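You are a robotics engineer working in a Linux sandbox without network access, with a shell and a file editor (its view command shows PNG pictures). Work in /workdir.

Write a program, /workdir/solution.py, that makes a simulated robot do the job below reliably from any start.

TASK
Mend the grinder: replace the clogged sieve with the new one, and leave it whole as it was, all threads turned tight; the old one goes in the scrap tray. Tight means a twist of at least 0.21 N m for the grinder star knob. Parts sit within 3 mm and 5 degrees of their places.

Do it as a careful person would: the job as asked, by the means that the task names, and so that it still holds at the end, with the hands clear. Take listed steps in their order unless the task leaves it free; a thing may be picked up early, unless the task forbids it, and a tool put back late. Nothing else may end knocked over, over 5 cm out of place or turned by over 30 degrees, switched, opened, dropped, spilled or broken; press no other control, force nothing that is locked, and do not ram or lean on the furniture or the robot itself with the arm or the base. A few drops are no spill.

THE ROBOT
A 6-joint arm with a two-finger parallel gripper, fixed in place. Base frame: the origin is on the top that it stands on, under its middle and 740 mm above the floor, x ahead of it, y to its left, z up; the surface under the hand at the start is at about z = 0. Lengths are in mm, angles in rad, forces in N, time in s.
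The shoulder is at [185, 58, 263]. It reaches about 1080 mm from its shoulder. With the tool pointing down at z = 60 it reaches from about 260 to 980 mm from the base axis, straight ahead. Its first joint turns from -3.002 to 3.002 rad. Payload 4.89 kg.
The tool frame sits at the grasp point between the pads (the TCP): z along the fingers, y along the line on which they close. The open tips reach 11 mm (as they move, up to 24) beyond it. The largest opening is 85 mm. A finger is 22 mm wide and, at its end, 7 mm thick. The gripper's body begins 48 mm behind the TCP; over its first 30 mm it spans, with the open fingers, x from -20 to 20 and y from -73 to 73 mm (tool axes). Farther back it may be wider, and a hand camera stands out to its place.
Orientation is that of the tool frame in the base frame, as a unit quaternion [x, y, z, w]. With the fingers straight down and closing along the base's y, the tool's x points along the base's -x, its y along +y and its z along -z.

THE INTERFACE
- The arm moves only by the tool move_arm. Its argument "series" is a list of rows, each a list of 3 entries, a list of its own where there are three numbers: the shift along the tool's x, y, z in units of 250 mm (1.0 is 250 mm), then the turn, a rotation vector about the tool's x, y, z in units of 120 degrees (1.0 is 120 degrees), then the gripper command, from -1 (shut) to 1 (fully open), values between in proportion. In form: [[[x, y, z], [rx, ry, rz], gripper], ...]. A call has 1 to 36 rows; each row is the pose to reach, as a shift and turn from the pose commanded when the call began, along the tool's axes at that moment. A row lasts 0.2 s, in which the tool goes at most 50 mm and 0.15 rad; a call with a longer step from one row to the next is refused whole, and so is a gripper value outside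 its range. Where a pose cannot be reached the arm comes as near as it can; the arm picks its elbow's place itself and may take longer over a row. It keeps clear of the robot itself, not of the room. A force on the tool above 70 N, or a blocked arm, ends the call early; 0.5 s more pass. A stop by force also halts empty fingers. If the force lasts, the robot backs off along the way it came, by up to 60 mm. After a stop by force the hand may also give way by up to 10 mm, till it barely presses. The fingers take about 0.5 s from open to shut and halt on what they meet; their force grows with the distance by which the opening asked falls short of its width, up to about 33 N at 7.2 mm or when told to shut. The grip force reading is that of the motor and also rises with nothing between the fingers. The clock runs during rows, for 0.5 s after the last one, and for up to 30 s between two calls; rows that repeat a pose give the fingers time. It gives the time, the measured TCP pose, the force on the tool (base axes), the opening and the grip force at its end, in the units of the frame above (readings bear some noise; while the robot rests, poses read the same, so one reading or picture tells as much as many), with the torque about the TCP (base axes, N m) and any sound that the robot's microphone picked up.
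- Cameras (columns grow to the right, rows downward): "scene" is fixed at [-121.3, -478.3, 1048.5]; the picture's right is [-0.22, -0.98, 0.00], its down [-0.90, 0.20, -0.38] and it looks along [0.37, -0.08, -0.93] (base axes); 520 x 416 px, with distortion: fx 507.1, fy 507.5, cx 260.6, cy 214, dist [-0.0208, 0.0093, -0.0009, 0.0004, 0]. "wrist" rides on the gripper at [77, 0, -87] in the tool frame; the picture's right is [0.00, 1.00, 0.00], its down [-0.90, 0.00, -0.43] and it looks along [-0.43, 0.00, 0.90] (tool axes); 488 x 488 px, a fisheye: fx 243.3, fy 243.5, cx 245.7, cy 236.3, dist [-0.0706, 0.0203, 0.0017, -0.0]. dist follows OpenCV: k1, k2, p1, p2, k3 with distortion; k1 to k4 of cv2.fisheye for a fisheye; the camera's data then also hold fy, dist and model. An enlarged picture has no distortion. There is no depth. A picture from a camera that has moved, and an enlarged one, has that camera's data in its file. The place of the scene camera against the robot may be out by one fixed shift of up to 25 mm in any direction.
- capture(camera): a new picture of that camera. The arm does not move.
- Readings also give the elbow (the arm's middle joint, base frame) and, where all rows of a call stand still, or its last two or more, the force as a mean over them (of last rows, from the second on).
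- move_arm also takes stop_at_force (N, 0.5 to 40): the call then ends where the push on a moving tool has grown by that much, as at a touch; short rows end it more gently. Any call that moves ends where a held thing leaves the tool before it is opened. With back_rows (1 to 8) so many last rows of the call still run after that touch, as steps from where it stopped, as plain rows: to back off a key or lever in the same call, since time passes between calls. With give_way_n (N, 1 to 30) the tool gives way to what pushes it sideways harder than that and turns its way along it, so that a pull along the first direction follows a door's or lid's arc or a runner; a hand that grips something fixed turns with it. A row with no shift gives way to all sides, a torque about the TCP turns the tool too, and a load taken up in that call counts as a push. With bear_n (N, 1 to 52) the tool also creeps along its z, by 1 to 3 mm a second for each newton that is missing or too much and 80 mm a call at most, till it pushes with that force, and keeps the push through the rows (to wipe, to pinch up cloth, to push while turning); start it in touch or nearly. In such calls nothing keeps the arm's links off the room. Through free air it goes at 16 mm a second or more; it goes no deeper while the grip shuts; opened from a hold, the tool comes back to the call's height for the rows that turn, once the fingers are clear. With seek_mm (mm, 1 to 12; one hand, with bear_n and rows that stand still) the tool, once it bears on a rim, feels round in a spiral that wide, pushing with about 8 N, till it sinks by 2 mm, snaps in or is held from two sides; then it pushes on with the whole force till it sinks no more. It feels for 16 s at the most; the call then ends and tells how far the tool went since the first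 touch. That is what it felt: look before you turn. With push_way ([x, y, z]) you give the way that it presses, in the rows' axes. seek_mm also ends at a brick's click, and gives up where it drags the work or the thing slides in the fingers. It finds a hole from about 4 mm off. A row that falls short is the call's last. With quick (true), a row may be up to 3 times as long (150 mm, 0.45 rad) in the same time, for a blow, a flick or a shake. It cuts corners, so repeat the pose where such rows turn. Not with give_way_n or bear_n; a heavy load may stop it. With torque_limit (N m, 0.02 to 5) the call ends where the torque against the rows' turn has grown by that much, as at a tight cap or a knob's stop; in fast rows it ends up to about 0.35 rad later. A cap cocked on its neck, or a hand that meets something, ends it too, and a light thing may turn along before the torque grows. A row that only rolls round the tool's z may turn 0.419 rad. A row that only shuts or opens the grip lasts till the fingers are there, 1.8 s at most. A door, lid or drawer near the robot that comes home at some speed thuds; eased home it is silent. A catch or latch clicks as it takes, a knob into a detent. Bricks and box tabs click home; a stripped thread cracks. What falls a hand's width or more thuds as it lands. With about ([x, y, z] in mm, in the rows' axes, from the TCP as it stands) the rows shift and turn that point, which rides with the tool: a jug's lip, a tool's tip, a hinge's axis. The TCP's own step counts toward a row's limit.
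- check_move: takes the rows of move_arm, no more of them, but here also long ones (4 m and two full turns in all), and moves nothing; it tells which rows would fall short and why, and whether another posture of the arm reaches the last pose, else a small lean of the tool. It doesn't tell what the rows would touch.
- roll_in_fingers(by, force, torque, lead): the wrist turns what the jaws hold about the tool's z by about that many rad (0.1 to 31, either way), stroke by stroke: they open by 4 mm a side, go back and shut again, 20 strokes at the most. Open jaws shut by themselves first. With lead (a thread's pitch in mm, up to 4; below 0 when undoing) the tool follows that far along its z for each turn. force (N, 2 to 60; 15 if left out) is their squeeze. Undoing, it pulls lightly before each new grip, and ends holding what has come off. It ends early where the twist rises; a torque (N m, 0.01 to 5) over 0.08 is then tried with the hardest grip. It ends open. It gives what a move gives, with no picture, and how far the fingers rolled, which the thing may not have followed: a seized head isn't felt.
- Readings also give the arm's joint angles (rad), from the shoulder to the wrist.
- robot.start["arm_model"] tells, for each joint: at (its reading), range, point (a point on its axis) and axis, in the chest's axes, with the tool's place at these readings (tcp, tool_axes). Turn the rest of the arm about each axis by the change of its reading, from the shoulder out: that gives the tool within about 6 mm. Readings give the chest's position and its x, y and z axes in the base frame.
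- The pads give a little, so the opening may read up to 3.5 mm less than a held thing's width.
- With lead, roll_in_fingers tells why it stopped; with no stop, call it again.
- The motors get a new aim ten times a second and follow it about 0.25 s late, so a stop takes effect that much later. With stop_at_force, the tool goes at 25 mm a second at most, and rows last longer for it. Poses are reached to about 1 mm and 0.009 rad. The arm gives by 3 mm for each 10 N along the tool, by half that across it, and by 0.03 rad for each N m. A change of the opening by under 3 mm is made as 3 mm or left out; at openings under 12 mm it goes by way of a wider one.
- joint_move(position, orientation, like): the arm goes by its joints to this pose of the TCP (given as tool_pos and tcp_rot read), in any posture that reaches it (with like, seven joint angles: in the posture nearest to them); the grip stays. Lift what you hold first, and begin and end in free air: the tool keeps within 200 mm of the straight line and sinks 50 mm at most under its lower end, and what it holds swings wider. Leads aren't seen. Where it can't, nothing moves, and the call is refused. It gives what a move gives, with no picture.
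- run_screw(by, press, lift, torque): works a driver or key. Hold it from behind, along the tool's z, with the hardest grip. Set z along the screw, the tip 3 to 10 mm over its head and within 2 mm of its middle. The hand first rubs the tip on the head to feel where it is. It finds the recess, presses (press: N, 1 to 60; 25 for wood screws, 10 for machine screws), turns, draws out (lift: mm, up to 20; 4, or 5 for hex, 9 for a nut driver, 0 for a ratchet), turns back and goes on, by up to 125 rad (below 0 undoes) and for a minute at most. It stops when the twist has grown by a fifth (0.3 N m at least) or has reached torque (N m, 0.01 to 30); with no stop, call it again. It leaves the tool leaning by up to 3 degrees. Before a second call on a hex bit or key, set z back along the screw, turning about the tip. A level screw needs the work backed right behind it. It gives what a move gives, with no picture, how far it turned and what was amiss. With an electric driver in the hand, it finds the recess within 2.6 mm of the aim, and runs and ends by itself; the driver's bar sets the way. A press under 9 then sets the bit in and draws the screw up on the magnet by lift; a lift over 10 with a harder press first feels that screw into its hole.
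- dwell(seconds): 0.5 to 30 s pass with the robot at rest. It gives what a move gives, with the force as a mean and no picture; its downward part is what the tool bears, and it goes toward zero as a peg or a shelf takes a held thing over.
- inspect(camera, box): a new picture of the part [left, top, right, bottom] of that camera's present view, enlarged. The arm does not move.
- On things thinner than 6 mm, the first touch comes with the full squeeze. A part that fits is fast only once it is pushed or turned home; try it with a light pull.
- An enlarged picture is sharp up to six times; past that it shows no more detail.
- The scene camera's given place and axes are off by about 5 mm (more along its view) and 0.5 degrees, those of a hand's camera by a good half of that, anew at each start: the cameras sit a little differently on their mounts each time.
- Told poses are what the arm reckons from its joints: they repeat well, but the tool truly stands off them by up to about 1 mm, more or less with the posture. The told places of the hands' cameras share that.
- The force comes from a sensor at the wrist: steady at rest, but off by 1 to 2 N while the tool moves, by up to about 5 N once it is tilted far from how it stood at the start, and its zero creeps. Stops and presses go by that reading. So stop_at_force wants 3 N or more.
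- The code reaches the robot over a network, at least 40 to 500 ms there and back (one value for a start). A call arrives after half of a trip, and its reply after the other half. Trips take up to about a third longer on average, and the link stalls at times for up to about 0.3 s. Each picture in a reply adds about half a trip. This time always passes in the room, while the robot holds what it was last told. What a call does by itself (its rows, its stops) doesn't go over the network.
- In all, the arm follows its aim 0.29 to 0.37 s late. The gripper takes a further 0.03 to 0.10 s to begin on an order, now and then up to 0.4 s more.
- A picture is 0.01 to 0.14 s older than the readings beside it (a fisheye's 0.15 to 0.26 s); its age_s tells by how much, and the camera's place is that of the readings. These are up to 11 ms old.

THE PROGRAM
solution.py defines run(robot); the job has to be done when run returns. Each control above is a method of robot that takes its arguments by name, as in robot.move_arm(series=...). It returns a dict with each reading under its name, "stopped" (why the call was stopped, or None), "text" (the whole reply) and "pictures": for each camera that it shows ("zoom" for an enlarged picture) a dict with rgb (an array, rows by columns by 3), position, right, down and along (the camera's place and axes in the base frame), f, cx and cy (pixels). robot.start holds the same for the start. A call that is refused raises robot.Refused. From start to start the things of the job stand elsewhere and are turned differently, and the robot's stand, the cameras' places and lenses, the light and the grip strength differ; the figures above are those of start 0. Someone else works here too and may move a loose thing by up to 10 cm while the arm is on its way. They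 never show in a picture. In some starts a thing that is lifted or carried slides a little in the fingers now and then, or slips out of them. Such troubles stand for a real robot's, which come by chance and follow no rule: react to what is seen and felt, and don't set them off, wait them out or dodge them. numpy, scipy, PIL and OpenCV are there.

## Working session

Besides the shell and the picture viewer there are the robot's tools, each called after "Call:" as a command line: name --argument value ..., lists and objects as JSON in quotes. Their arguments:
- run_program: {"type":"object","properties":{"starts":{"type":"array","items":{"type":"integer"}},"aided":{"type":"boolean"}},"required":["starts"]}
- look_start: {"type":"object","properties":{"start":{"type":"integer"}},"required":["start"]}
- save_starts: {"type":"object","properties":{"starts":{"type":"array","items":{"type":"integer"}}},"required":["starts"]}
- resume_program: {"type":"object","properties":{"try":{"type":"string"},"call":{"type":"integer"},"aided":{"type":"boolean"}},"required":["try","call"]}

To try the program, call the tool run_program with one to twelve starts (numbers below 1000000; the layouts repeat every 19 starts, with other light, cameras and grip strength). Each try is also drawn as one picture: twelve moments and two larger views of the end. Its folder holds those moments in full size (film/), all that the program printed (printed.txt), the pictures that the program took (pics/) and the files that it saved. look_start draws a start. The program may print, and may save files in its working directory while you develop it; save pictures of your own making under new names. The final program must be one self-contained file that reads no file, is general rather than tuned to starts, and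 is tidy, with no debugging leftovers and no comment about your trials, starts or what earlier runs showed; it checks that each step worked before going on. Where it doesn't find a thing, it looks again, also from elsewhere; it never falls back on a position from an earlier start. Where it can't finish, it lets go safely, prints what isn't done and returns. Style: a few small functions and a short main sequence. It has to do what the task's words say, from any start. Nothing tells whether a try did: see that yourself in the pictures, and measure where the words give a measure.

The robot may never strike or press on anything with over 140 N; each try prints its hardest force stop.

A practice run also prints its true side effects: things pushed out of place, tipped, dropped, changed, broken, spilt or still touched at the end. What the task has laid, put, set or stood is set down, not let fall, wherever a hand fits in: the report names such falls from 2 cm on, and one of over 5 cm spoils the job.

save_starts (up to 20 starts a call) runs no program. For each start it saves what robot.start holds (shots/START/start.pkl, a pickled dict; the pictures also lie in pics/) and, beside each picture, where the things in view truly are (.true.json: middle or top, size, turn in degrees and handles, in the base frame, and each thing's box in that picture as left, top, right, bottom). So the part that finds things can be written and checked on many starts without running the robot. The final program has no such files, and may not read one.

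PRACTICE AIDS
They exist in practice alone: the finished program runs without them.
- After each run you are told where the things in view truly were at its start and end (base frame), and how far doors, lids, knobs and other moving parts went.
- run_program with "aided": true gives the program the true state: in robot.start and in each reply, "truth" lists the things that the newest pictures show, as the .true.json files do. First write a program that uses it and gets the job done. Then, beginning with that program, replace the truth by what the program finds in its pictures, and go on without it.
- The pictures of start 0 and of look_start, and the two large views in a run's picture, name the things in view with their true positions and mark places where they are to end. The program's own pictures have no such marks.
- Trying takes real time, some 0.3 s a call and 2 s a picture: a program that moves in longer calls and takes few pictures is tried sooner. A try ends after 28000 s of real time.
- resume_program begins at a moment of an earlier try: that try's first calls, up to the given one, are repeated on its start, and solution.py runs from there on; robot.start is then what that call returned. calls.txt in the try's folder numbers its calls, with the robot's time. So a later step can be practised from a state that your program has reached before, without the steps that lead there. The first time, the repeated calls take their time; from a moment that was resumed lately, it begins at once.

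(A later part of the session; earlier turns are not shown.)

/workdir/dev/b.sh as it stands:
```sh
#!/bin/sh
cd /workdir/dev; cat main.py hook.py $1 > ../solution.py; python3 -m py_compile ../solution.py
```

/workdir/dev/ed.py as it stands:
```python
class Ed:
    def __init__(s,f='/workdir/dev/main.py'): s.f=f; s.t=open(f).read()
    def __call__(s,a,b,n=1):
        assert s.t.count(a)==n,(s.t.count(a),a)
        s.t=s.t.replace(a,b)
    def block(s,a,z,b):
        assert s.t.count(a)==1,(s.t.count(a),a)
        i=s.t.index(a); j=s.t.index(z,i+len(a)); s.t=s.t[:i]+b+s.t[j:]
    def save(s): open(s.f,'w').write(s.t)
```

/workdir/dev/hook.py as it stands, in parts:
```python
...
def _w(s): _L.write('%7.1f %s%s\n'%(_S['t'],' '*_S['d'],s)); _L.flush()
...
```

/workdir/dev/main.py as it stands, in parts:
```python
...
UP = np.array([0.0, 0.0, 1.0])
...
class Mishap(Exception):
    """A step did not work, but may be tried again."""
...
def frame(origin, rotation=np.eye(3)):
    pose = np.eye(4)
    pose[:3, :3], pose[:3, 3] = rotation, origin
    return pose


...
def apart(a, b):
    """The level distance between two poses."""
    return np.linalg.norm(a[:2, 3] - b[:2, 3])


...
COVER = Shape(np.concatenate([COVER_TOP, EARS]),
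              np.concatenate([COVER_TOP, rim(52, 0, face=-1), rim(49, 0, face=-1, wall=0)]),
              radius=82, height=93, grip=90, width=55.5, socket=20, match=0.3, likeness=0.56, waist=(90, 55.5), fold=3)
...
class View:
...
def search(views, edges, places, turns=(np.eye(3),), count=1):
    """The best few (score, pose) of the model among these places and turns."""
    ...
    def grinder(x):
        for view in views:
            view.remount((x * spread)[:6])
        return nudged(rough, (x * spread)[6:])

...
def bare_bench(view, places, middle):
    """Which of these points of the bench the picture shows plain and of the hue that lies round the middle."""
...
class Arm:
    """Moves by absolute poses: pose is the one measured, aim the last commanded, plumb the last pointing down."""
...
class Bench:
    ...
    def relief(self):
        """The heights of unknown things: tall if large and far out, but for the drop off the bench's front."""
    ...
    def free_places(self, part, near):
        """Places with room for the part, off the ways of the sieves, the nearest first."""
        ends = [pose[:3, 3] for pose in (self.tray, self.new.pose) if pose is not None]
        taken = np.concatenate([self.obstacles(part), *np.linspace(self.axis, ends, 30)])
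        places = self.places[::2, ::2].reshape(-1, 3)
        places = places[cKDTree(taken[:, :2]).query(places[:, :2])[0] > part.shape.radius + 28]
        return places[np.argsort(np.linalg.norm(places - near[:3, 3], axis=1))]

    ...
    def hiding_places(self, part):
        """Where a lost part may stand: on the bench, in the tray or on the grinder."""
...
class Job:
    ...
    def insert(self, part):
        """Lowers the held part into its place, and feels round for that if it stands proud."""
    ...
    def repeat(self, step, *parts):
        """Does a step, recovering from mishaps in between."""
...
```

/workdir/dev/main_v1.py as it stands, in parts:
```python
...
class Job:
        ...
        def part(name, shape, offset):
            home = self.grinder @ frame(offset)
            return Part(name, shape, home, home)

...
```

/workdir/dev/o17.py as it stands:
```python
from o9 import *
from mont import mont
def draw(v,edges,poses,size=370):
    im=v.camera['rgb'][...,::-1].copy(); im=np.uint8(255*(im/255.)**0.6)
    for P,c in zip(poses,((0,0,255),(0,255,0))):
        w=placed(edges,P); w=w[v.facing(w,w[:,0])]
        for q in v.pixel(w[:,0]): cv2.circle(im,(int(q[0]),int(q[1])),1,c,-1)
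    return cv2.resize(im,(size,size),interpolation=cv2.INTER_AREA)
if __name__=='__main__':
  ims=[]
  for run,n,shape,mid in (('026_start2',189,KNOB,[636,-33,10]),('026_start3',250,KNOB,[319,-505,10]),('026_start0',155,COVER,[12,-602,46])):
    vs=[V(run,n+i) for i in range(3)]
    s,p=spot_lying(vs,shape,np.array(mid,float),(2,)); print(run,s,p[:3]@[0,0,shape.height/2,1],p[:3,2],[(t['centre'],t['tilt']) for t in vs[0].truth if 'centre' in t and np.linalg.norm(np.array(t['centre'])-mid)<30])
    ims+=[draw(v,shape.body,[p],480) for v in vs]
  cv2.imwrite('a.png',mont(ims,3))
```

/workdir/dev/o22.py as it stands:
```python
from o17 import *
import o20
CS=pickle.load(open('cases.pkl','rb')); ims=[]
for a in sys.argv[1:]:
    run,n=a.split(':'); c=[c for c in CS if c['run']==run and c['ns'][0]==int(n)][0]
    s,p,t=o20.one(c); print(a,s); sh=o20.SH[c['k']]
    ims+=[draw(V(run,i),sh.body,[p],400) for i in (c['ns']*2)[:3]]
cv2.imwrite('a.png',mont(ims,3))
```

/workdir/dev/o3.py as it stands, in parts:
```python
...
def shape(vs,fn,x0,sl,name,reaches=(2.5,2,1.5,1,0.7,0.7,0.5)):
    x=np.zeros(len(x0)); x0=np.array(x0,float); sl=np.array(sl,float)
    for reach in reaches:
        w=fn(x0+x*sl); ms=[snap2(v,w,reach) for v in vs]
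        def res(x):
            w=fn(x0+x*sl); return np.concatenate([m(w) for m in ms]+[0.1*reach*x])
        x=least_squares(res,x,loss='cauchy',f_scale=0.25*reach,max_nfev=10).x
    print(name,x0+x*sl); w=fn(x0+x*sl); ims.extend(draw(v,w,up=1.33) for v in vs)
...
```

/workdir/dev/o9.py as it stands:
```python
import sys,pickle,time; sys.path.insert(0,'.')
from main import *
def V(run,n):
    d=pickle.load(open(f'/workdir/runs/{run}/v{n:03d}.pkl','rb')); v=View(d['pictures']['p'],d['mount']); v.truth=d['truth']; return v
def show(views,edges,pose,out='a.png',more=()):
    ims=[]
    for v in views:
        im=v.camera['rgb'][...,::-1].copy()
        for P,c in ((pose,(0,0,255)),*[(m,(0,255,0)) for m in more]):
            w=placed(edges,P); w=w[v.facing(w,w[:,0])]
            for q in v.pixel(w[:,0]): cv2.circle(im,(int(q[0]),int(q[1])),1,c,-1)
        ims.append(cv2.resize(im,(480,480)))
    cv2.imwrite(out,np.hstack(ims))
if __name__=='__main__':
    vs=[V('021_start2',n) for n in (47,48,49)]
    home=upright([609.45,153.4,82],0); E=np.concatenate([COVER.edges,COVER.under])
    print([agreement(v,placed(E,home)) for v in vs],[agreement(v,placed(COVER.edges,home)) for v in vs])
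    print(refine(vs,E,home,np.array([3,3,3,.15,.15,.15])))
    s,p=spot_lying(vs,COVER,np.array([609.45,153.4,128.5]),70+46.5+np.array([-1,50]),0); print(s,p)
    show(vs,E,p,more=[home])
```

View /workdir/dev/a.png

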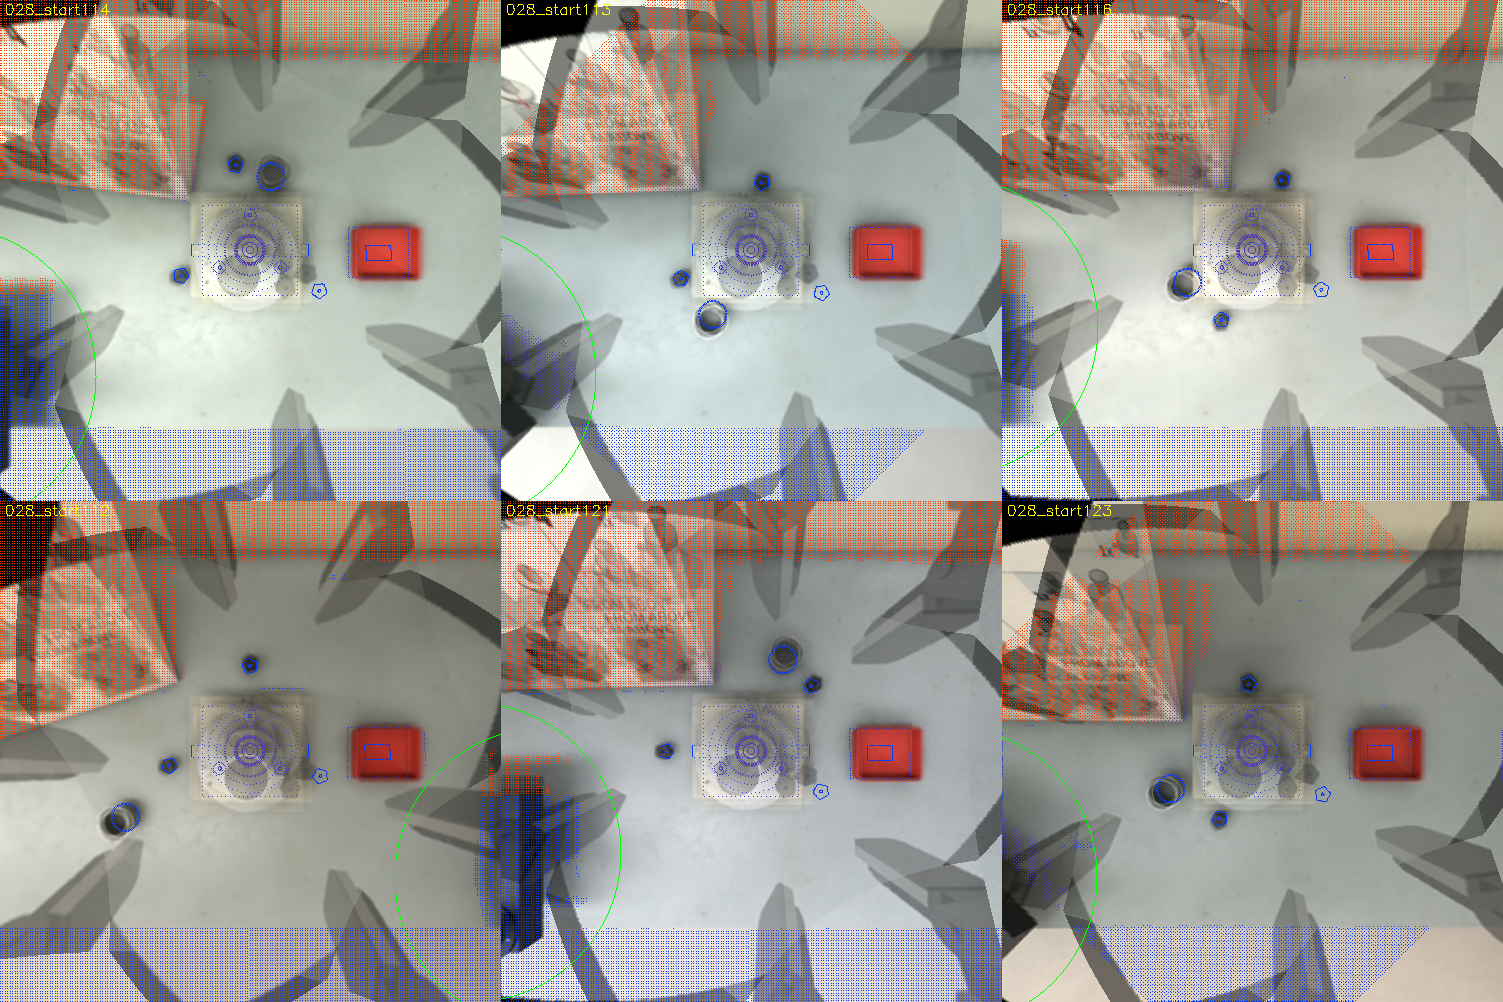

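```bash
cd /workdir/dev; cat > /tmp/e.py <<'EOF'
import sys; sys.path.insert(0,'/workdir/dev')
from ed import Ed
e=Ed()
e('''        """A pose on bare bench near the grinder, as far inside the hand's reach as the bench allows."""
        free, obstacles = self.bench.free_places(part, part.home), self.bench.obstacles(part)
''','''        """A pose on bare bench well within reach: near the part's home, for the cover away from the bench's edge."""
        near = self.bench.grinder @ frame([20, 120, 0]) if part.shape is COVER else part.home
        free, obstacles = self.bench.free_places(part, near), self.bench.obstacles(part)
''')
e.save()
EOF
python3 /tmp/e.py; cat > inj2.py <<'EOF'

# ---- dev: cover drops
_rng=np.random.default_rng(); _J={'d':None}
def _state(job):
    r=job.robot.capture(camera='scene'); T=[t for t in r.get('truth',[]) if 'cover' in t['name']] or [t for t in job.robot.capture(camera='wrist').get('truth',[]) if 'cover' in t['name']]
    loc=lambda c:np.round((np.array(c)-job.bench.axis)@job.bench.grinder[:3,:3]).astype(int).tolist()
    return loc,[(loc(t['centre']),t['tilt']) for t in T]
_fo=Arm.follow
def _follow(s,way,**o):
    job=_J.get('job')
    if job and job.held is job.bench.cover and _J['d'] is not None and way[0][1]==0 and not o:
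        side=apart(s.aim,job.bench.grinder)>_J['d']
        for i,(p,g) in enumerate(way):
            if (apart(p,job.bench.grinder)>_J['d'])!=side:
                _J['d']=None
                try: _fo(s,way[:i]+[(q,70) for q,_ in (way+way[-1:]*3)[i:i+2]])
                except Mishap: pass
                s.aim=s.pose; s.robot.dwell(seconds=3); _fo(s,[(s.aim,s.opening)]*2); s.width=0
                loc,st=_state(job); m='DROP %s %s -> %s'%('in' if side else 'out',loc((s.pose@job.hold)[:3,3]),st)
                print(m); _w('#%d '%_S['calls']+m)
                e=Mishap('test drop'); e.told=1; raise e
    return _fo(s,way,**o)
Arm.follow=_follow
def _run(robot):
    job=_J['job']=Job(robot); b=job.bench
    try:
        job.repeat(job.measure); job.repeat(job.hunt,b.new)
        for k in b.knobs: job.repeat(job.take_off,k)
        first=int(_rng.integers(2))
        for i in range(6):
            _J['d']=_rng.uniform(10,150) if i>=first else None
            job.repeat((job.take_off,job.fit)[i%2],b.cover)
    except Failure as f: print('FAIL',f)
EOF
sh b.sh inj2.py
```

```text
(no output)
```

Call:
run_program --starts '[0,1,2,3,4,5,6,7,9,17]' --aided true

```text
start 0: the program ran to its end; ended at 1255 s after 568 calls; force stops 0; side effects: none; picture: runs/033_start0/film.png
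truly, at the start (base frame, mm): new sieve middle [400.0, -652.0, 17.0], turned 114.0 degrees; feed throat middle [253.0, -610.0, 124.0], turned -90.0 degrees; grinder cover middle [268.0, -610.0, 128.0], turned -90.0 degrees; grinder star knob middle [323.0, -610.0, 101.0], turned -90.0 degrees; grinder star knob middle [218.0, -549.0, 101.0], turned -90.0 degrees; grinder star knob middle [218.0, -671.0, 101.0], turned -90.0 degrees; scrap tray top [248.0, -870.0, 4.0], turned -90.0 degrees; leaflet middle [474.0, -296.0, 133.0], turned -97.0 degrees
truly, at the end (base frame, mm): new sieve middle [405.0, -737.0, 17.0], turned 115.0 degrees; grinder cover middle [268.0, -610.0, 128.0], turned -90.0 degrees; grinder star knob middle [323.0, -610.0, 101.0], turned -90.0 degrees; grinder star knob middle [218.0, -671.0, 101.0], turned -90.0 degrees; scrap tray top [248.0, -870.0, 4.0], turned -90.0 degrees; scrap tray middle [248.0, -870.0, 14.0], turned -90.0 degrees
1254 #568 hunt the new sieve was not found
FAIL the new sieve was not found
end 1254.9 calls 568 real 1436

start 1: the program ran to its end; ended at 2569 s after 960 calls; force stops 0; side effects: none; picture: runs/033_start1/film.png
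truly, at the start (base frame, mm): new sieve middle [475.0, -111.0, 17.0], turned -14.0 degrees; grinder cover middle [621.0, -242.0, 128.0], turned -45.0 degrees; grinder star knob middle [660.0, -203.0, 101.0], turned -45.0 degrees; grinder star knob middle [543.0, -234.0, 101.0], turned -45.0 degrees; grinder star knob middle [628.0, -320.0, 101.0], turned -45.0 degrees; scrap tray top [791.0, -440.0, 4.0], turned -45.0 degrees; leaflet middle [618.0, 113.0, 133.0], turned -42.0 degrees
truly, at the end (base frame, mm): new sieve middle [475.0, -111.0, 17.0], turned -14.0 degrees; feed throat middle [142.0, -136.0, 14.0], turned 142.0 degrees; grinder cover middle [598.0, -280.0, 132.0], turned -166.0 degrees; grinder star knob middle [750.0, -203.0, 11.0], turned 1.0 degrees; grinder star knob middle [472.0, -193.0, 11.0], turned -26.0 degrees; grinder star knob middle [649.0, -412.0, 11.0], turned 42.0 degrees; scrap tray top [791.0, -440.0, 4.0], turned -45.0 degrees; leaflet middle [618.0, 113.0, 133.0], turned -42.0 degrees
825 #302 carry stopped in row 23: the held thing left the tool; the command
DROP in [-1, 0, 152] -> [([-130, -246, 35], 116)]
1204 #471 carry stopped in row 7: the held thing left the tool; the commande
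DROP out [7, -64, 152] -> [([10, -28, 132], 4)]
2568 #960 hunt the cover was not found
FAIL the cover was not found
end 2568.6 calls 960 real 2532

start 2: the program ran to its end; ended at 1473 s after 699 calls; force stops 0; side effects: gm cover is still touched; picture: runs/033_start2/film.png
truly, at the start (base frame, mm): new sieve middle [481.0, 88.0, 17.0], turned -158.0 degrees; feed throat middle [610.0, 153.0, 124.0], turned 0.0 degrees; grinder cover middle [610.0, 168.0, 128.0], turned 0.0 degrees; grinder star knob middle [610.0, 223.0, 101.0], turned 0.0 degrees; grinder star knob middle [549.0, 118.0, 101.0], turned 0.0 degrees; grinder star knob middle [671.0, 118.0, 101.0], turned 0.0 degrees; scrap tray top [870.0, 148.0, 4.0], turned 0.0 degrees; leaflet middle [353.0, 369.0, 133.0], turned -1.0 degrees
truly, at the end (base frame, mm): new sieve middle [481.0, 88.0, 17.0], turned -158.0 degrees; feed throat middle [609.0, 154.0, 124.0], turned -2.0 degrees; grinder cover middle [871.0, 228.0, 59.0], turned -100.0 degrees; grinder star knob middle [679.0, 292.0, 11.0], turned 60.0 degrees; grinder star knob middle [549.0, 14.0, 11.0], turned 126.0 degrees; grinder star knob middle [750.0, 74.0, 11.0], turned -177.0 degrees; clogged sieve middle [609.0, 154.0, 99.0], turned -1.0 degrees; scrap tray top [871.0, 127.0, 4.0], turned -5.0 degrees; scrap tray middle [871.0, 127.0, 14.0], turned -5.0 degrees; sealing ring box middle [1210.0, 478.0, 43.0], turned 4.0 degrees
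DROP in [8, 14, 153] -> [([259, 80, 59], 116)]
1076 #443 tip the fingers met something above the cover
1174 #504 tip the fingers met something above the cover
1276 #567 tip the fingers met something above the cover
1374 #633 tip the fingers met something above the cover
1473 #699 tip the fingers met something above the cover
FAIL the fingers met something above the cover
end 1473.2 calls 699 real 1251

start 3: the program ran to its end; ended at 1483 s after 538 calls; force stops 0; side effects: none; picture: runs/033_start3/film.png
truly, at the start (base frame, mm): new sieve middle [256.0, -263.0, 17.0], turned 65.0 degrees; feed throat middle [203.0, -510.0, 124.0], turned -90.0 degrees; grinder cover middle [218.0, -510.0, 128.0], turned -90.0 degrees; grinder star knob middle [273.0, -510.0, 101.0], turned -90.0 degrees; grinder star knob middle [168.0, -449.0, 101.0], turned -90.0 degrees; grinder star knob middle [168.0, -571.0, 101.0], turned -90.0 degrees; scrap tray top [198.0, -770.0, 4.0], turned -90.0 degrees; leaflet middle [464.0, -193.0, 133.0], turned -81.0 degrees
truly, at the end (base frame, mm): new sieve middle [256.0, -263.0, 17.0], turned 65.0 degrees; feed throat middle [203.0, -510.0, 124.0], turned -90.0 degrees; grinder cover middle [364.0, -552.0, 38.0], turned -118.0 degrees; grinder star knob middle [306.0, -613.0, 13.0], turned 104.0 degrees; grinder star knob middle [283.0, -370.0, 11.0], turned -79.0 degrees; grinder star knob middle [124.0, -651.0, 11.0], turned -9.0 degrees; clogged sieve middle [203.0, -510.0, 99.0], turned -90.0 degrees; scrap tray top [198.0, -770.0, 4.0], turned -90.0 degrees; scrap tray middle [198.0, -770.0, 14.0], turned -90.0 degrees
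DROP out [10, 122, 116] -> [([43, 161, 38], 116)]
1483 #538 hunt the cover was not found
FAIL the cover was not found
end 1483.0 calls 538 real 2053

start 4: the program ran to its end; ended at 1411 s after 535 calls; force stops 0; side effects: none; picture: runs/033_start4/film.png
truly, at the start (base frame, mm): new sieve middle [221.0, -400.0, 17.0], turned 174.0 degrees; grinder cover middle [268.0, -610.0, 128.0], turned -90.0 degrees; grinder star knob middle [323.0, -610.0, 101.0], turned -90.0 degrees; grinder star knob middle [218.0, -549.0, 101.0], turned -90.0 degrees; grinder star knob middle [218.0, -671.0, 101.0], turned -90.0 degrees; scrap tray top [248.0, -870.0, 4.0], turned -90.0 degrees; leaflet middle [535.0, -351.0, 133.0], turned -91.0 degrees
truly, at the end (base frame, mm): new sieve middle [221.0, -400.0, 17.0], turned 174.0 degrees; grinder cover middle [233.0, -610.0, 151.0], turned -90.0 degrees; grinder star knob middle [393.0, -639.0, 11.0], turned 34.0 degrees; grinder star knob middle [183.0, -471.0, 11.0], turned -6.0 degrees; grinder star knob middle [173.0, -749.0, 11.0], turned 52.0 degrees; clogged sieve middle [253.0, -610.0, 99.0], turned -90.0 degrees; scrap tray top [248.0, -870.0, 4.0], turned -90.0 degrees; scrap tray middle [248.0, -870.0, 14.0], turned -90.0 degrees
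DROP out [19, -77, 153] -> [([0, -20, 151], 23)]
1410 #535 hunt the cover was not found
FAIL the cover was not found
end 1410.5 calls 535 real 1965

start 5: the program ran to its end; ended at 1633 s after 575 calls; force stops 0; side effects: gm cover on the floor; picture: runs/033_start5/film.png
truly, at the start (base frame, mm): new sieve middle [292.0, -298.0, 17.0], turned -119.0 degrees; feed throat middle [253.0, -610.0, 124.0], turned -90.0 degrees; grinder cover middle [268.0, -610.0, 128.0], turned -90.0 degrees; grinder star knob middle [323.0, -610.0, 101.0], turned -90.0 degrees; grinder star knob middle [218.0, -549.0, 101.0], turned -90.0 degrees; grinder star knob middle [218.0, -671.0, 101.0], turned -90.0 degrees; scrap tray top [248.0, -870.0, 4.0], turned -90.0 degrees; leaflet middle [513.0, -439.0, 133.0], turned -90.0 degrees
truly, at the end (base frame, mm): new sieve middle [292.0, -298.0, 17.0], turned -119.0 degrees; feed throat middle [253.0, -611.0, 124.0], turned -90.0 degrees; grinder star knob middle [373.0, -738.0, 11.0], turned 154.0 degrees; grinder star knob middle [203.0, -470.0, 11.0], turned -105.0 degrees; grinder star knob middle [173.0, -749.0, 11.0], turned -34.0 degrees; clogged sieve middle [253.0, -610.0, 99.0], turned -90.0 degrees; scrap tray top [248.0, -870.0, 4.0], turned -90.0 degrees; scrap tray middle [248.0, -870.0, 14.0], turned -90.0 degrees; leaflet middle [513.0, -439.0, 133.0], turned -90.0 degrees
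DROP in [7, -14, 152] -> [([-447, -154, -695], 116)]
1632 #575 hunt the cover was not found
FAIL the cover was not found
end 1632.1 calls 575 real 2100

start 6: the program ran to its end; ended at 2309 s after 1502 calls; force stops 1, the hardest at 70 N; side effects: none; picture: runs/033_start6/film.png
truly, at the start (base frame, mm): new sieve middle [234.0, -371.0, 17.0], turned -105.0 degrees; feed throat middle [540.0, -323.0, 124.0], turned -45.0 degrees; grinder cover middle [550.0, -312.0, 128.0], turned -45.0 degrees; grinder star knob middle [589.0, -274.0, 101.0], turned -45.0 degrees; grinder star knob middle [472.0, -305.0, 101.0], turned -45.0 degrees; grinder star knob middle [558.0, -391.0, 101.0], turned -45.0 degrees; scrap tray top [720.0, -510.0, 4.0], turned -45.0 degrees; leaflet middle [521.0, 44.0, 133.0], turned -45.0 degrees
truly, at the end (base frame, mm): new sieve middle [234.0, -371.0, 17.0], turned -105.0 degrees; feed throat middle [540.0, -323.0, 124.0], turned -45.0 degrees; grinder cover middle [863.0, -164.0, 57.0], turned -170.0 degrees; grinder star knob middle [680.0, -272.0, 11.0], turned -32.0 degrees; grinder star knob middle [399.0, -263.0, 11.0], turned -32.0 degrees; grinder star knob middle [581.0, -482.0, 11.0], turned 80.0 degrees; clogged sieve middle [540.0, -323.0, 99.0], turned -45.0 degrees; scrap tray top [720.0, -510.0, 4.0], turned -45.0 degrees; leaflet middle [521.0, 44.0, 133.0], turned -45.0 degrees; scrap tray middle [720.0, -510.0, 14.0], turned -45.0 degrees
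DROP in [55, 94, 152] -> [([141, 291, 59], 116)]
1207 #770 carry stopped in row 5: the held thing left the tool; the commande
1518 #1190 tip the fingers met something above the cover
1856 #1320 tip the fingers met something above the cover
2180 #1442 tip the fingers met something above the cover
2308 #1502 tip stopped in row 1: the force on the tool passed its limit at 
FAIL stopped in row 1: the force on the tool passed its limit at 70 N (the readings are from after the stop); the commanded pose is now the measured one
end 2308.9 calls 1502 real 2210

start 7: the program ran to its end; ended at 1734 s after 694 calls; force stops 0; side effects: gm cover on the floor; picture: runs/033_start7/film.png
truly, at the start (base frame, mm): new sieve middle [385.0, -624.0, 17.0], turned 53.0 degrees; feed throat middle [203.0, -560.0, 124.0], turned -90.0 degrees; grinder cover middle [218.0, -560.0, 128.0], turned -90.0 degrees; grinder star knob middle [273.0, -560.0, 101.0], turned -90.0 degrees; grinder star knob middle [168.0, -499.0, 101.0], turned -90.0 degrees; grinder star knob middle [168.0, -621.0, 101.0], turned -90.0 degrees; scrap tray top [198.0, -820.0, 4.0], turned -90.0 degrees
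truly, at the end (base frame, mm): new sieve middle [385.0, -624.0, 17.0], turned 53.0 degrees; feed throat middle [204.0, -559.0, 124.0], turned -91.0 degrees; grinder star knob middle [333.0, -678.0, 11.0], turned -3.0 degrees; grinder star knob middle [204.0, -389.0, 11.0], turned 0.0 degrees; grinder star knob middle [128.0, -710.0, 13.0], turned 41.0 degrees; clogged sieve middle [204.0, -559.0, 99.0], turned -90.0 degrees; scrap tray top [198.0, -820.0, 4.0], turned -90.0 degrees; scrap tray middle [198.0, -820.0, 14.0], turned -90.0 degrees
DROP out [105, -117, 116] -> [([95, -220, 58], 116)]
945 #391 carry stopped in row 29: the held thing left the tool; the command
DROP in [24, -40, 152] -> [([-424, -1011, -704], 116)]
1732 #694 hunt the cover was not found
FAIL the cover was not found
end 1732.9 calls 694 real 2116

start 9: the program ran to its end; ended at 3791 s after 1676 calls; force stops 0; side effects: gm cover is still touched; picture: runs/033_start9/film.png
truly, at the start (base frame, mm): new sieve middle [441.0, -191.0, 17.0], turned 76.0 degrees; grinder cover middle [621.0, -242.0, 128.0], turned -45.0 degrees; grinder star knob middle [660.0, -203.0, 101.0], turned -45.0 degrees; grinder star knob middle [543.0, -234.0, 101.0], turned -45.0 degrees; grinder star knob middle [628.0, -320.0, 101.0], turned -45.0 degrees; scrap tray top [791.0, -440.0, 4.0], turned -45.0 degrees; leaflet middle [476.0, 104.0, 133.0], turned -45.0 degrees
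truly, at the end (base frame, mm): new sieve middle [441.0, -191.0, 17.0], turned 76.0 degrees; feed throat middle [610.0, -252.0, 124.0], turned -52.0 degrees; grinder cover middle [900.0, -127.0, 41.0], turned 102.0 degrees; grinder star knob middle [709.0, -164.0, 11.0], turned 58.0 degrees; grinder star knob middle [471.0, -303.0, 11.0], turned 97.0 degrees; grinder star knob middle [650.0, -412.0, 11.0], turned 72.0 degrees; clogged sieve middle [610.0, -253.0, 99.0], turned -51.0 degrees; scrap tray top [791.0, -440.0, 4.0], turned -45.0 degrees; scrap tray middle [791.0, -440.0, 14.0], turned -45.0 degrees
DROP in [0, 1, 152] -> [([132, -276, 38], 116)]
1198 #442 tip the fingers met something above the cover
DROP out [60, 113, 133] -> [([186, 218, 45], 116)]
1849 #789 carry stopped in row 10: the held thing left the tool; the command
2133 #1049 tip the cover is out of reach
DROP in [31, 36, 152] -> [([115, 292, 43], 116)]
2997 #1313 tip the fingers met something above the cover
3392 #1454 tip the fingers met something above the cover
3527 #1527 tip the fingers met something above the cover
3661 #1604 tip the fingers met something above the cover
3790 #1676 tip the fingers met something above the cover
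FAIL the fingers met something above the cover
end 3790.3 calls 1676 real 2823

start 17: the program ran to its end; ended at 1684 s after 560 calls; force stops 0; side effects: none; picture: runs/033_start17/film.png
truly, at the start (base frame, mm): new sieve middle [839.0, -120.0, 17.0], turned 130.0 degrees; feed throat middle [590.0, -253.0, 124.0], turned -180.0 degrees; grinder cover middle [590.0, -268.0, 128.0], turned -180.0 degrees; grinder star knob middle [590.0, -323.0, 101.0], turned -180.0 degrees; grinder star knob middle [651.0, -218.0, 101.0], turned -180.0 degrees; grinder star knob middle [529.0, -218.0, 101.0], turned -180.0 degrees; scrap tray top [330.0, -248.0, 4.0], turned -180.0 degrees
truly, at the end (base frame, mm): new sieve middle [839.0, -120.0, 17.0], turned 130.0 degrees; feed throat middle [590.0, -253.0, 124.0], turned 180.0 degrees; grinder cover middle [461.0, -534.0, 58.0], turned 154.0 degrees; grinder star knob middle [590.0, -423.0, 11.0], turned -152.0 degrees; grinder star knob middle [750.0, -223.0, 11.0], turned 175.0 degrees; grinder star knob middle [450.0, -203.0, 11.0], turned -150.0 degrees; clogged sieve middle [590.0, -253.0, 99.0], turned 180.0 degrees; scrap tray top [330.0, -248.0, 4.0], turned -180.0 degrees; leaflet middle [962.0, -419.0, 133.0], turned -162.0 degrees
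DROP in [26, 56, 153] -> [([128, 282, 58], 116)]
1682 #560 hunt the cover was not found
FAIL the cover was not found
end 1682.8 calls 560 real 2016
```

```bash
cd /workdir/runs/033_start0; n=$(grep -n "> hunt" log.txt | head -1 | cut -d: -f1); sed -n "$n,$((n+75))p" log.txt | grep -v "truth\|check \|dwel" | cut -c1-200 | head -48
```

```text
   45.1 > hunt  new sieve@<253.9 -610.7 82.0 y-90.1 l0.0>
   45.1  > survey 
   67.9  = search [v13 v12 v11] -> [[0.71 <397.9 -652.7 0.0 y-90.1 l0.0>] [0.48 <247.9 -607.7 110.0 y-90.1 l0.0>] [0.39 <412.9 -655.7 0.0 y-90.1 l0.0>]] (1s)
   67.9  > examine  new sieve@<253.9 -610.7 82.0 y-90.1 l0.0> <397.9 -652.7 0.0 y-90.1 l0.0>
   76.9   = search [v14] -> [[0.81 <401.1 -652.7 0.0 y-90.1 l0.0>]] (0s)
   76.9   = refine [v14] -> [0.85 <400.7 -653.0 0.1 y-90.1 l0.0>] (0s)
   76.9  = examine  -> True
   76.9  > examine  new sieve@<400.7 -653.0 0.1 y-90.1 l0.0>
   84.8   = search [v15] -> [[0.16 <391.9 -658.6 0.1 y-90.1 l0.0>]] (0s)
   84.8   = refine [v15] -> [0.14 <391.8 -658.2 0.3 y-90.1 l0.0>] (0s)
   84.8  = examine  -> False
   84.8  > examine  new sieve@<400.7 -653.0 0.1 y-90.1 l0.0> <247.9 -607.7 110.0 y-90.1 l0.0>
   93.1   = search [v16] -> [[0.16 <258.3 -619.7 110.0 y-90.1 l0.0>]] (0s)
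   93.1   = refine [v16] -> [0.14 <258.2 -620.0 110.3 y-90.1 l0.0>] (0s)
   93.1  = examine  -> False
   93.1  > examine  new sieve@<400.7 -653.0 0.1 y-90.1 l0.0> <412.9 -655.7 0.0 y-90.1 l0.0>
  101.1   = search [v17] -> [[0.10 <422.5 -667.7 0.0 y-90.1 l0.0>]] (0s)
  101.1   = refine [v17] -> [0.10 <422.2 -667.3 0.3 y-90.1 l0.0>] (0s)
  101.1  = examine  -> False
  101.1  > scrutinize  new sieve@<400.7 -653.0 0.1 y-90.1 l0.0> [397.889, -652.652, 17.0]
  121.9   = spot_lying [v18 v19 v20] -> [0.30 <380.9 -639.1 23.7 y-164.4 l82.0>] (11s)
  121.9  = scrutinize  -> [0 -]
  121.9  > scrutinize  new sieve@<400.7 -653.0 0.1 y-90.1 l0.0> [247.889, -607.652, 127.0]
  158.4   = spot_lying [v21 v22 v23] -> [0.36 <251.3 -608.4 161.3 y-10.4 l148.1>] (20s)
  158.4  = scrutinize  -> [0 -]
  158.4  > scrutinize  new sieve@<400.7 -653.0 0.1 y-90.1 l0.0> [412.889, -655.652, 17.0]
  196.2   #103 move {'stop_at_force': 8} p[412.8, -656.5, 329.9] F[0.8, 0.1, 0.0] T-0.03 w85.0  
  204.8   #104 move {'stop_at_force': 8} p[413.5, -656.1, 140.5] F[-0.3, 0.2, -0.7] T-0.02 w85.0  
  212.8   = spot_lying [v24 v25 v26] -> [0.16 <394.8 -656.0 20.4 y0.3 l59.4>] (10s)
  212.8  = scrutinize  -> [0 -]
  248.4  = search [v27 v28 v29] -> [[0.29 <271.9 -823.7 0.0 y-90.1 l0.0>] [0.29 <241.9 -601.7 110.0 y-90.1 l0.0>] [0.26 <259.9 -877.7 0.0 y-90.1 l0.0>]] (1s)
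  248.4  > examine  new sieve@<400.7 -653.0 0.1 y-90.1 l0.0> <271.9 -823.7 0.0 y-90.1 l0.0>
  257.2   = search [v30] -> [[0.23 <271.1 -828.5 0.0 y-90.1 l0.0>]] (0s)
  257.2   = refine [v30] -> [0.21 <271.5 -828.0 0.5 y-90.1 l0.0>] (0s)
  257.2  = examine  -> False
  257.2  > examine  new sieve@<400.7 -653.0 0.1 y-90.1 l0.0> <241.9 -601.7 110.0 y-90.1 l0.0>
  263.0   = search [v31] -> [[0.12 <245.1 -613.7 110.0 y-90.1 l0.0>]] (0s)
  263.0   = refine [v31] -> [0.14 <246.2 -614.2 108.4 y-90.1 l0.0>] (0s)
  263.0  = examine  -> False
  263.0  > examine  new sieve@<400.7 -653.0 0.1 y-90.1 l0.0> <259.9 -877.7 0.0 y-90.1 l0.0>
  269.6   = search [v32] -> [[0.18 <254.3 -887.3 0.0 y-90.1 l0.0>]] (0s)
  269.6   = refine [v32] -> [0.17 <255.3 -887.7 -1.1 y-90.1 l0.0>] (0s)
  269.6  = examine  -> False
  269.6  > scrutinize  new sieve@<400.7 -653.0 0.1 y-90.1 l0.0> [271.889, -823.652, 17.0]
  295.6   = spot_lying [v33 v34 v35] -> [0.47 <243.4 -814.6 34.9 y-1.2 l102.1>] (11s)
  295.6  = scrutinize  -> [0.47 <243.6 -847.8 27.8 y-1.2 l77.9>]
  295.6  > scrutinize  new sieve@<400.7 -653.0 0.1 y-90.1 l0.0> [241.889, -601.652, 127.0]
  331.9   = spot_lying [v36 v37 v38] -> [0.32 <232.0 -601.4 132.9 y-10.9 l35.0>] (22s)
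```

```bash
cd /workdir/dev; cat > /tmp/e.py <<'EOF'
import sys; sys.path.insert(0,'/workdir/dev')
from ed import Ed
e=Ed()
e('''    def chart(self, views):
        self.views = views
        self.bare = np.any([bare_bench(view, self.places, self.axis) for view in views], 0)
''','''    def bare_in(self, views):
        return np.any([bare_bench(view, self.places, self.axis) for view in views], 0)

    def chart(self, views):
        self.views, self.bare = views, self.bare_in(views)
''')
e('''    def hiding_places(self, part):
        """Where a lost part may stand: on the bench, in the tray or on the grinder."""''','''    def hiding_places(self, part, views):
        """Where these pictures may show a lost part: on the bench, in the tray or on the grinder."""''')
e("(self.relief() < 250, ~self.bare))","(self.relief() < 250, ~self.bare_in(views)))")
e("        places, half = bench.hiding_places(part), UP * shape.height / 2\n        if part.before:\n",
  "        half = UP * shape.height / 2\n        if part.before:\n            places = bench.hiding_places(part, bench.views)\n")
e('''            leads = [pose for score, pose in search(views''','''            places = bench.hiding_places(part, views)
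            leads = [pose for score, pose in search(views''')
e("frame([20, 120, 0])","frame([60, 200, 0])")
e.save()
EOF
python3 /tmp/e.py; cd ../runs; for r in 3 4 17 1; do echo "== $r"; n=$(grep -n "DROP" 033_start$r/log.txt | tail -1 | cut -d: -f1); sed -n "$n,\$p" 033_start$r/log.txt | grep "DROP\|spot_\|> scrut\|= scrut" | sed 's/cover@<[^>]*>//' | cut -c9-190 | head -11; done
```

```text
== 3
   #323 DROP out [10, 122, 116] -> [([43, 161, 38], 116)]
   = spot_changes [v35 v36 v37] -> [[323.146, -551.073, 46.5] [167.146, -500.073, 156.5] [281.146, -710.073, 46.5] [443.146, -437.073, 46.5] [437.146, -272.073, 46.5]] (0s)
   > scrutinize   [323.146, -551.073, 46.5]
    = spot_lying [v42 v43 v44] -> [0.32 <390.6 -548.0 56.9 y-10.3 l68.1>] (19s)
   = scrutinize  -> [0.32 <390.6 -548.0 56.9 y-10.3 l68.1>]
   > scrutinize   [443.146, -437.073, 46.5]
    = spot_lying [v45 v46 v47] -> [0.38 <374.0 -372.9 91.2 y-6.5 l84.5>] (16s)
   = scrutinize  -> [0.38 <374.0 -372.9 91.2 y-6.5 l84.5>]
   > scrutinize   [167.146, -500.073, 156.5]
    = spot_lying [v48 v49 v50] -> [0.25 <198.0 -533.0 201.7 y-108.5 l16.5>] (32s)
   = scrutinize  -> [0.25 <198.0 -533.0 201.7 y-108.5 l16.5>]
== 4
   #312 DROP out [19, -77, 153] -> [([0, -20, 151], 23)]
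   = spot_changes [v35 v36 v37] -> [[232.482, -610.12, 128.5] [394.482, -583.12, 46.5] [133.482, -742.12, 46.5] [541.482, -508.12, 46.5] [226.482, -445.12, 46.5]] (0s)
   > scrutinize   [232.482, -610.12, 128.5]
    = spot_lying [v42 v43 v44] -> [0.30 <184.5 -589.9 95.8 y-5.0 l16.6>] (28s)
   = scrutinize  -> [0.30 <184.5 -589.9 95.8 y-5.0 l16.6>]
   > scrutinize   [133.482, -742.12, 46.5]
    = spot_lying [v45 v46 v47] -> [0.37 <226.7 -710.7 55.8 y0.6 l85.8>] (17s)
   = scrutinize  -> [0.37 <226.7 -710.7 55.8 y0.6 l85.8>]
   > scrutinize   [226.482, -445.12, 46.5]
    = spot_lying [v48 v49 v50] -> [0.32 <319.6 -442.5 54.8 y-12.7 l62.8>] (17s)
   = scrutinize  -> [0.32 <319.6 -442.5 54.8 y-12.7 l62.8>]
== 17
   #345 DROP in [26, 56, 153] -> [([128, 282, 58], 116)]
   = spot_changes [v40 v41 v42] -> [[481.9, -465.292, 46.5] [352.9, -567.292, 46.5] [505.9, -630.292, 46.5] [565.9, -324.292, 156.5]] (0s)
   > scrutinize   [565.9, -324.292, 156.5]
    = spot_lying [v50 v51 v52] -> [0.37 <540.8 -442.1 58.7 y0.4 l82.3>] (25s)
   = scrutinize  -> [0.37 <540.8 -442.1 58.7 y0.4 l82.3>]
   > scrutinize   [481.9, -465.292, 46.5]
    = spot_lying [v53 v54 v55] -> [0.46 <531.7 -433.0 44.8 y-4.5 l63.9>] (18s)
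   = scrutinize  -> [0.46 <531.7 -433.0 44.8 y-4.5 l63.9>]
   > scrutinize   [505.9, -630.292, 46.5]
   = scrutinize  -> [0 -]
   > scrutinize   [352.9, -567.292, 46.5]
== 1
   #599 DROP out [7, -64, 152] -> [([10, -28, 132], 4)]
   = spot_changes [v78 v79 v80] -> [[598.608, -259.106, 128.5] [439.608, -217.106, 46.5] [736.608, -169.106, 46.5] [613.608, -424.106, 46.5] [541.608, -88.106, 46.5]] (0s)
   > scrutinize   [598.608, -259.106, 128.5]
    = spot_lying [v85 v86 v87] -> [0.70 <597.0 -264.3 86.3 y22.4 l4.2>] (34s)
   = scrutinize  -> [0.00 <570.7 -303.1 88.8 y-44.6 l0.0>]
   > scrutinize   [613.608, -424.106, 46.5]
    = spot_lying [v89 v90 v91] -> [0.34 <710.1 -424.3 57.7 y39.0 l95.7>] (16s)
   = scrutinize  -> [0.34 <710.1 -424.3 57.7 y39.0 l95.7>]
   > scrutinize   [439.608, -217.106, 46.5]
    = spot_lying [v92 v93 v94] -> [0.26 <482.6 -143.6 22.1 y2.9 l23.7>] (17s)
   = scrutinize  -> [0.26 <482.6 -143.6 22.1 y2.9 l23.7>]
```

```bash
cd /workdir/dev; python3 o18.py > /dev/null; python3 o22.py 033_start3:42 033_start4:42 033_start17:53
```

```text
033_start3:42 0.36441273519383394
033_start4:42 0.7974436009741327
033_start17:53 0.4622396138578149
```

View /workdir/dev/a.png

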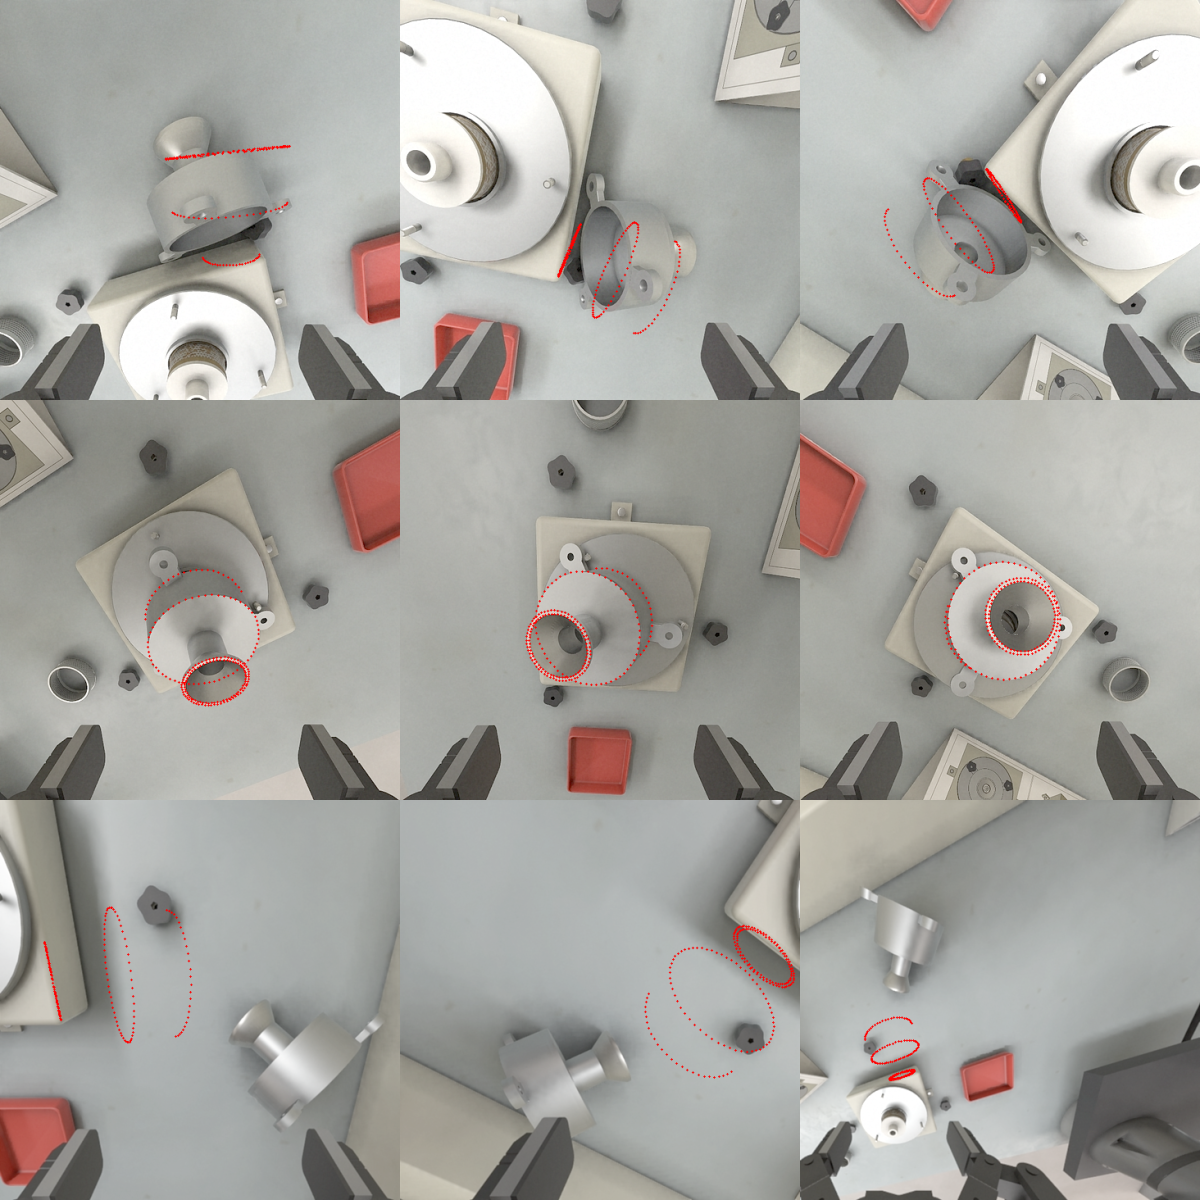

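```bash
cd /workdir/runs; for r in 2 6 9; do echo "== $r"; grep -B9 "tip Mishap: the fingers met\|passed its limit at 70" 033_start$r/log.txt | grep "toppled_grip  ->\|> tip\|stop_at_force': 6\|stop_at_force': 8\|truth\|limit" | sed 's/ stopped in row.*/ STOP/' | cut -c9-150 | head -16; done; grep -h "= scrutinize  -> \[0.[5-9]\|= spot_lying.*-> \[0.[5-9]" 033_start{2,6,9}/log.txt | cut -c9-100 | grep scrut
```

```text
== 2
   #443 move {'stop_at_force': 8} p[834.6, 239.3, 112.4] F[-0.1, 0.6, 1.0] T0.00 w67.7 STOP
   #504 move {'stop_at_force': 8} p[836.5, 241.3, 108.8] F[-0.1, -0.2, 2.4] T0.02 w67.7 STOP
   #567 move {'stop_at_force': 8} p[836.8, 241.8, 108.6] F[-0.2, -0.3, 1.4] T0.04 w67.2 STOP
   #633 move {'stop_at_force': 8} p[835.6, 242.4, 108.3] F[0.0, 0.0, 1.2] T0.05 w67.2 STOP
   #696 move {'stop_at_force': 8} p[836.3, 241.9, 103.8] F[0.6, 0.2, 1.8] T0.03 w67.7  
   #699 move {'stop_at_force': 6} p[837.3, 240.0, 102.0] F[1.0, -0.7, -0.3] T0.00 w67.2 STOP
== 6
   #1182 move {'stop_at_force': 8} p[851.2, -132.7, 329.7] F[0.8, -0.1, -0.1] T0.00 w85.2  
   #1183 move {'stop_at_force': 8} p[851.2, -132.9, 234.7] F[0.7, 0.5, -0.2] T0.01 w85.2  
   #1185 move {'stop_at_force': 8} p[851.6, -133.1, 102.4] F[1.1, 0.7, 0.1] T0.03 w68.0  
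   #1190 move {'stop_at_force': 6} p[850.9, -132.4, 91.7] F[0.9, 0.0, -0.2] T0.00 w68.0 STOP
   #1316 move {'stop_at_force': 8} p[849.8, -133.0, 329.8] F[1.0, 0.5, -0.5] T-0.01 w85.2  
   #1317 move {'stop_at_force': 8} p[849.6, -132.3, 235.0] F[0.6, 0.5, -0.6] T0.01 w85.2  
   #1319 move {'stop_at_force': 8} p[849.9, -132.5, 101.5] F[0.7, 0.5, -0.3] T0.01 w68.0  
   #1320 move {'stop_at_force': 6} p[849.9, -132.6, 94.2] F[-0.8, 0.5, 0.8] T0.00 w68.0 STOP
   #1438 move {'stop_at_force': 8} p[850.1, -132.9, 329.6] F[0.6, 0.3, -0.2] T0.01 w84.8  
   #1439 move {'stop_at_force': 8} p[850.2, -133.1, 235.2] F[0.4, 0.3, 0.0] T0.04 w84.8  
   #1441 move {'stop_at_force': 8} p[850.3, -132.7, 102.3] F[1.0, 0.6, 0.0] T0.00 w68.0  
   #1442 move {'stop_at_force': 6} p[850.1, -132.8, 94.0] F[0.3, 0.2, 0.5] T0.00 w67.6 STOP
   #1498 move {'stop_at_force': 8} p[850.2, -132.1, 330.2] F[0.8, 0.5, -0.2] T-0.02 w84.8  
   #1499 move {'stop_at_force': 8} p[849.9, -131.9, 235.0] F[0.2, 0.6, 0.1] T0.02 w84.8  
   #1501 move {'stop_at_force': 8} p[850.1, -132.2, 101.0] F[0.4, 0.6, 0.2] T0.01 w68.0  
   #1502 move {'stop_at_force': 6} p[850.3, -132.5, 91.0] F[0.7, 0.0, 0.1] T0.02 w68.0 STOP
== 9
   = toppled_grip  -> [<532.6 -502.5 42.7 y42.4 l0.0> 55.50]
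   #439 move {'stop_at_force': 8} p[532.2, -503.3, 102.5] F[0.2, -0.3, -0.7] T0.03 w68.0  
   #442 move {'stop_at_force': 6} p[533.3, -502.8, 55.7] F[0.1, -0.4, -2.3] T0.03 w68.0 STOP
   #1310 move {'stop_at_force': 8} p[871.8, -159.2, 102.6] F[0.4, -0.7, -1.4] T0.04 w67.1  
   #1313 move {'stop_at_force': 6} p[873.1, -160.6, 51.2] F[-0.5, -1.8, -0.6] T0.04 w67.1 STOP
   #1445 move {'stop_at_force': 8} p[872.7, -160.0, 330.0] F[0.9, -0.8, -1.4] T0.04 w85.1  
   #1446 move {'stop_at_force': 8} p[871.9, -159.3, 102.6] F[0.8, -1.1, -2.1] T0.02 w85.1  
   #1448 move {'stop_at_force': 8} p[871.8, -159.2, 102.6] F[0.8, -1.1, -2.0] T0.03 w67.1  
   #1454 move {'stop_at_force': 6} p[873.7, -160.1, 51.1] F[-0.2, -1.3, -1.5] T0.02 w67.1 STOP
   #1525 move {'stop_at_force': 8} p[872.1, -159.3, 101.6] F[0.2, -1.0, -1.4] T0.02 w67.1  
   #1527 move {'stop_at_force': 6} p[873.3, -159.8, 50.9] F[-1.1, -1.4, -0.4] T0.03 w67.1 STOP
   #1598 move {'stop_at_force': 8} p[872.3, -159.4, 102.3] F[0.1, -1.5, -1.8] T0.02 w67.1  
   #1604 move {'stop_at_force': 6} p[873.1, -159.5, 50.9] F[0.4, -1.4, -0.2] T0.04 w67.1 STOP
   #1674 move {'stop_at_force': 8} p[873.0, -161.1, 100.7] F[-0.1, -0.8, -1.6] T0.02 w67.1  
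   #1676 move {'stop_at_force': 6} p[873.9, -160.3, 51.5] F[-0.7, -1.1, 0.0] T0.04 w67.1 STOP
   = scrutinize  -> [0.70 <915.6 228.4 65.4 y158.7 l115.5>]
   = scrutinize  -> [0.68 <915.0 223.5 66.0 y159.3 l115.5>]
   = scrutinize  -> [0.70 <915.1 223.1 65.4 y148.1 l115.4>]
   = scrutinize  -> [0.71 <915.4 222.5 65.1 y151.4 l115.5>]
   = scrutinize  -> [0.70 <915.6 222.3 65.9 y128.1 l115.5>]
   = scrutinize  -> [0.66 <853.0 -264.3 66.0 y15.9 l115.9>]
   = scrutinize  -> [0.68 <876.0 -209.5 64.5 y38.4 l115.8>]
   = scrutinize  -> [0.51 <1031.7 -145.9 78.3 y-72.4 l122.5>]
   = scrutinize  -> [0.70 <876.2 -209.9 65.6 y31.5 l115.6>]
   = scrutinize  -> [0.50 <872.7 -210.7 64.1 y22.6 l115.1>]
   = scrutinize  -> [0.64 <872.8 -210.8 64.1 y43.9 l115.4>]
   = scrutinize  -> [0.73 <872.8 -210.8 63.9 y20.2 l115.1>]
   = scrutinize  -> [0.66 <872.5 -210.3 62.7 y40.0 l115.2>]
   = scrutinize  -> [0.71 <872.7 -210.8 64.1 y10.2 l114.9>]
   = scrutinize  -> [0.69 <872.9 -210.4 62.9 y24.1 l115.1>]
   = scrutinize  -> [0.76 <472.8 -557.1 65.9 y-69.3 l115.8>]
   = scrutinize  -> [0.69 <490.8 -572.9 66.4 y-116.3 l115.9>]
   = scrutinize  -> [0.76 <920.9 -192.4 65.0 y-69.5 l115.4>]
   = scrutinize  -> [0.61 <1021.9 -162.6 92.8 y7.0 l65.0>]
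   = scrutinize  -> [0.70 <899.5 -83.9 66.0 y-20.1 l115.6>]
   = scrutinize  -> [0.68 <901.3 -83.6 64.8 y-16.6 l115.3>]
   = scrutinize  -> [0.51 <975.4 49.6 86.6 y-78.0 l125.4>]
   = scrutinize  -> [0.70 <901.5 -83.6 64.6 y-15.2 l115.1>]
   = scrutinize  -> [0.74 <901.4 -83.6 63.1 y-35.9 l114.7>]
   = scrutinize  -> [0.69 <901.5 -83.6 64.8 y-34.3 l115.2>]
   = scrutinize  -> [0.70 <901.3 -83.4 61.7 y-35.6 l114.6>]
```

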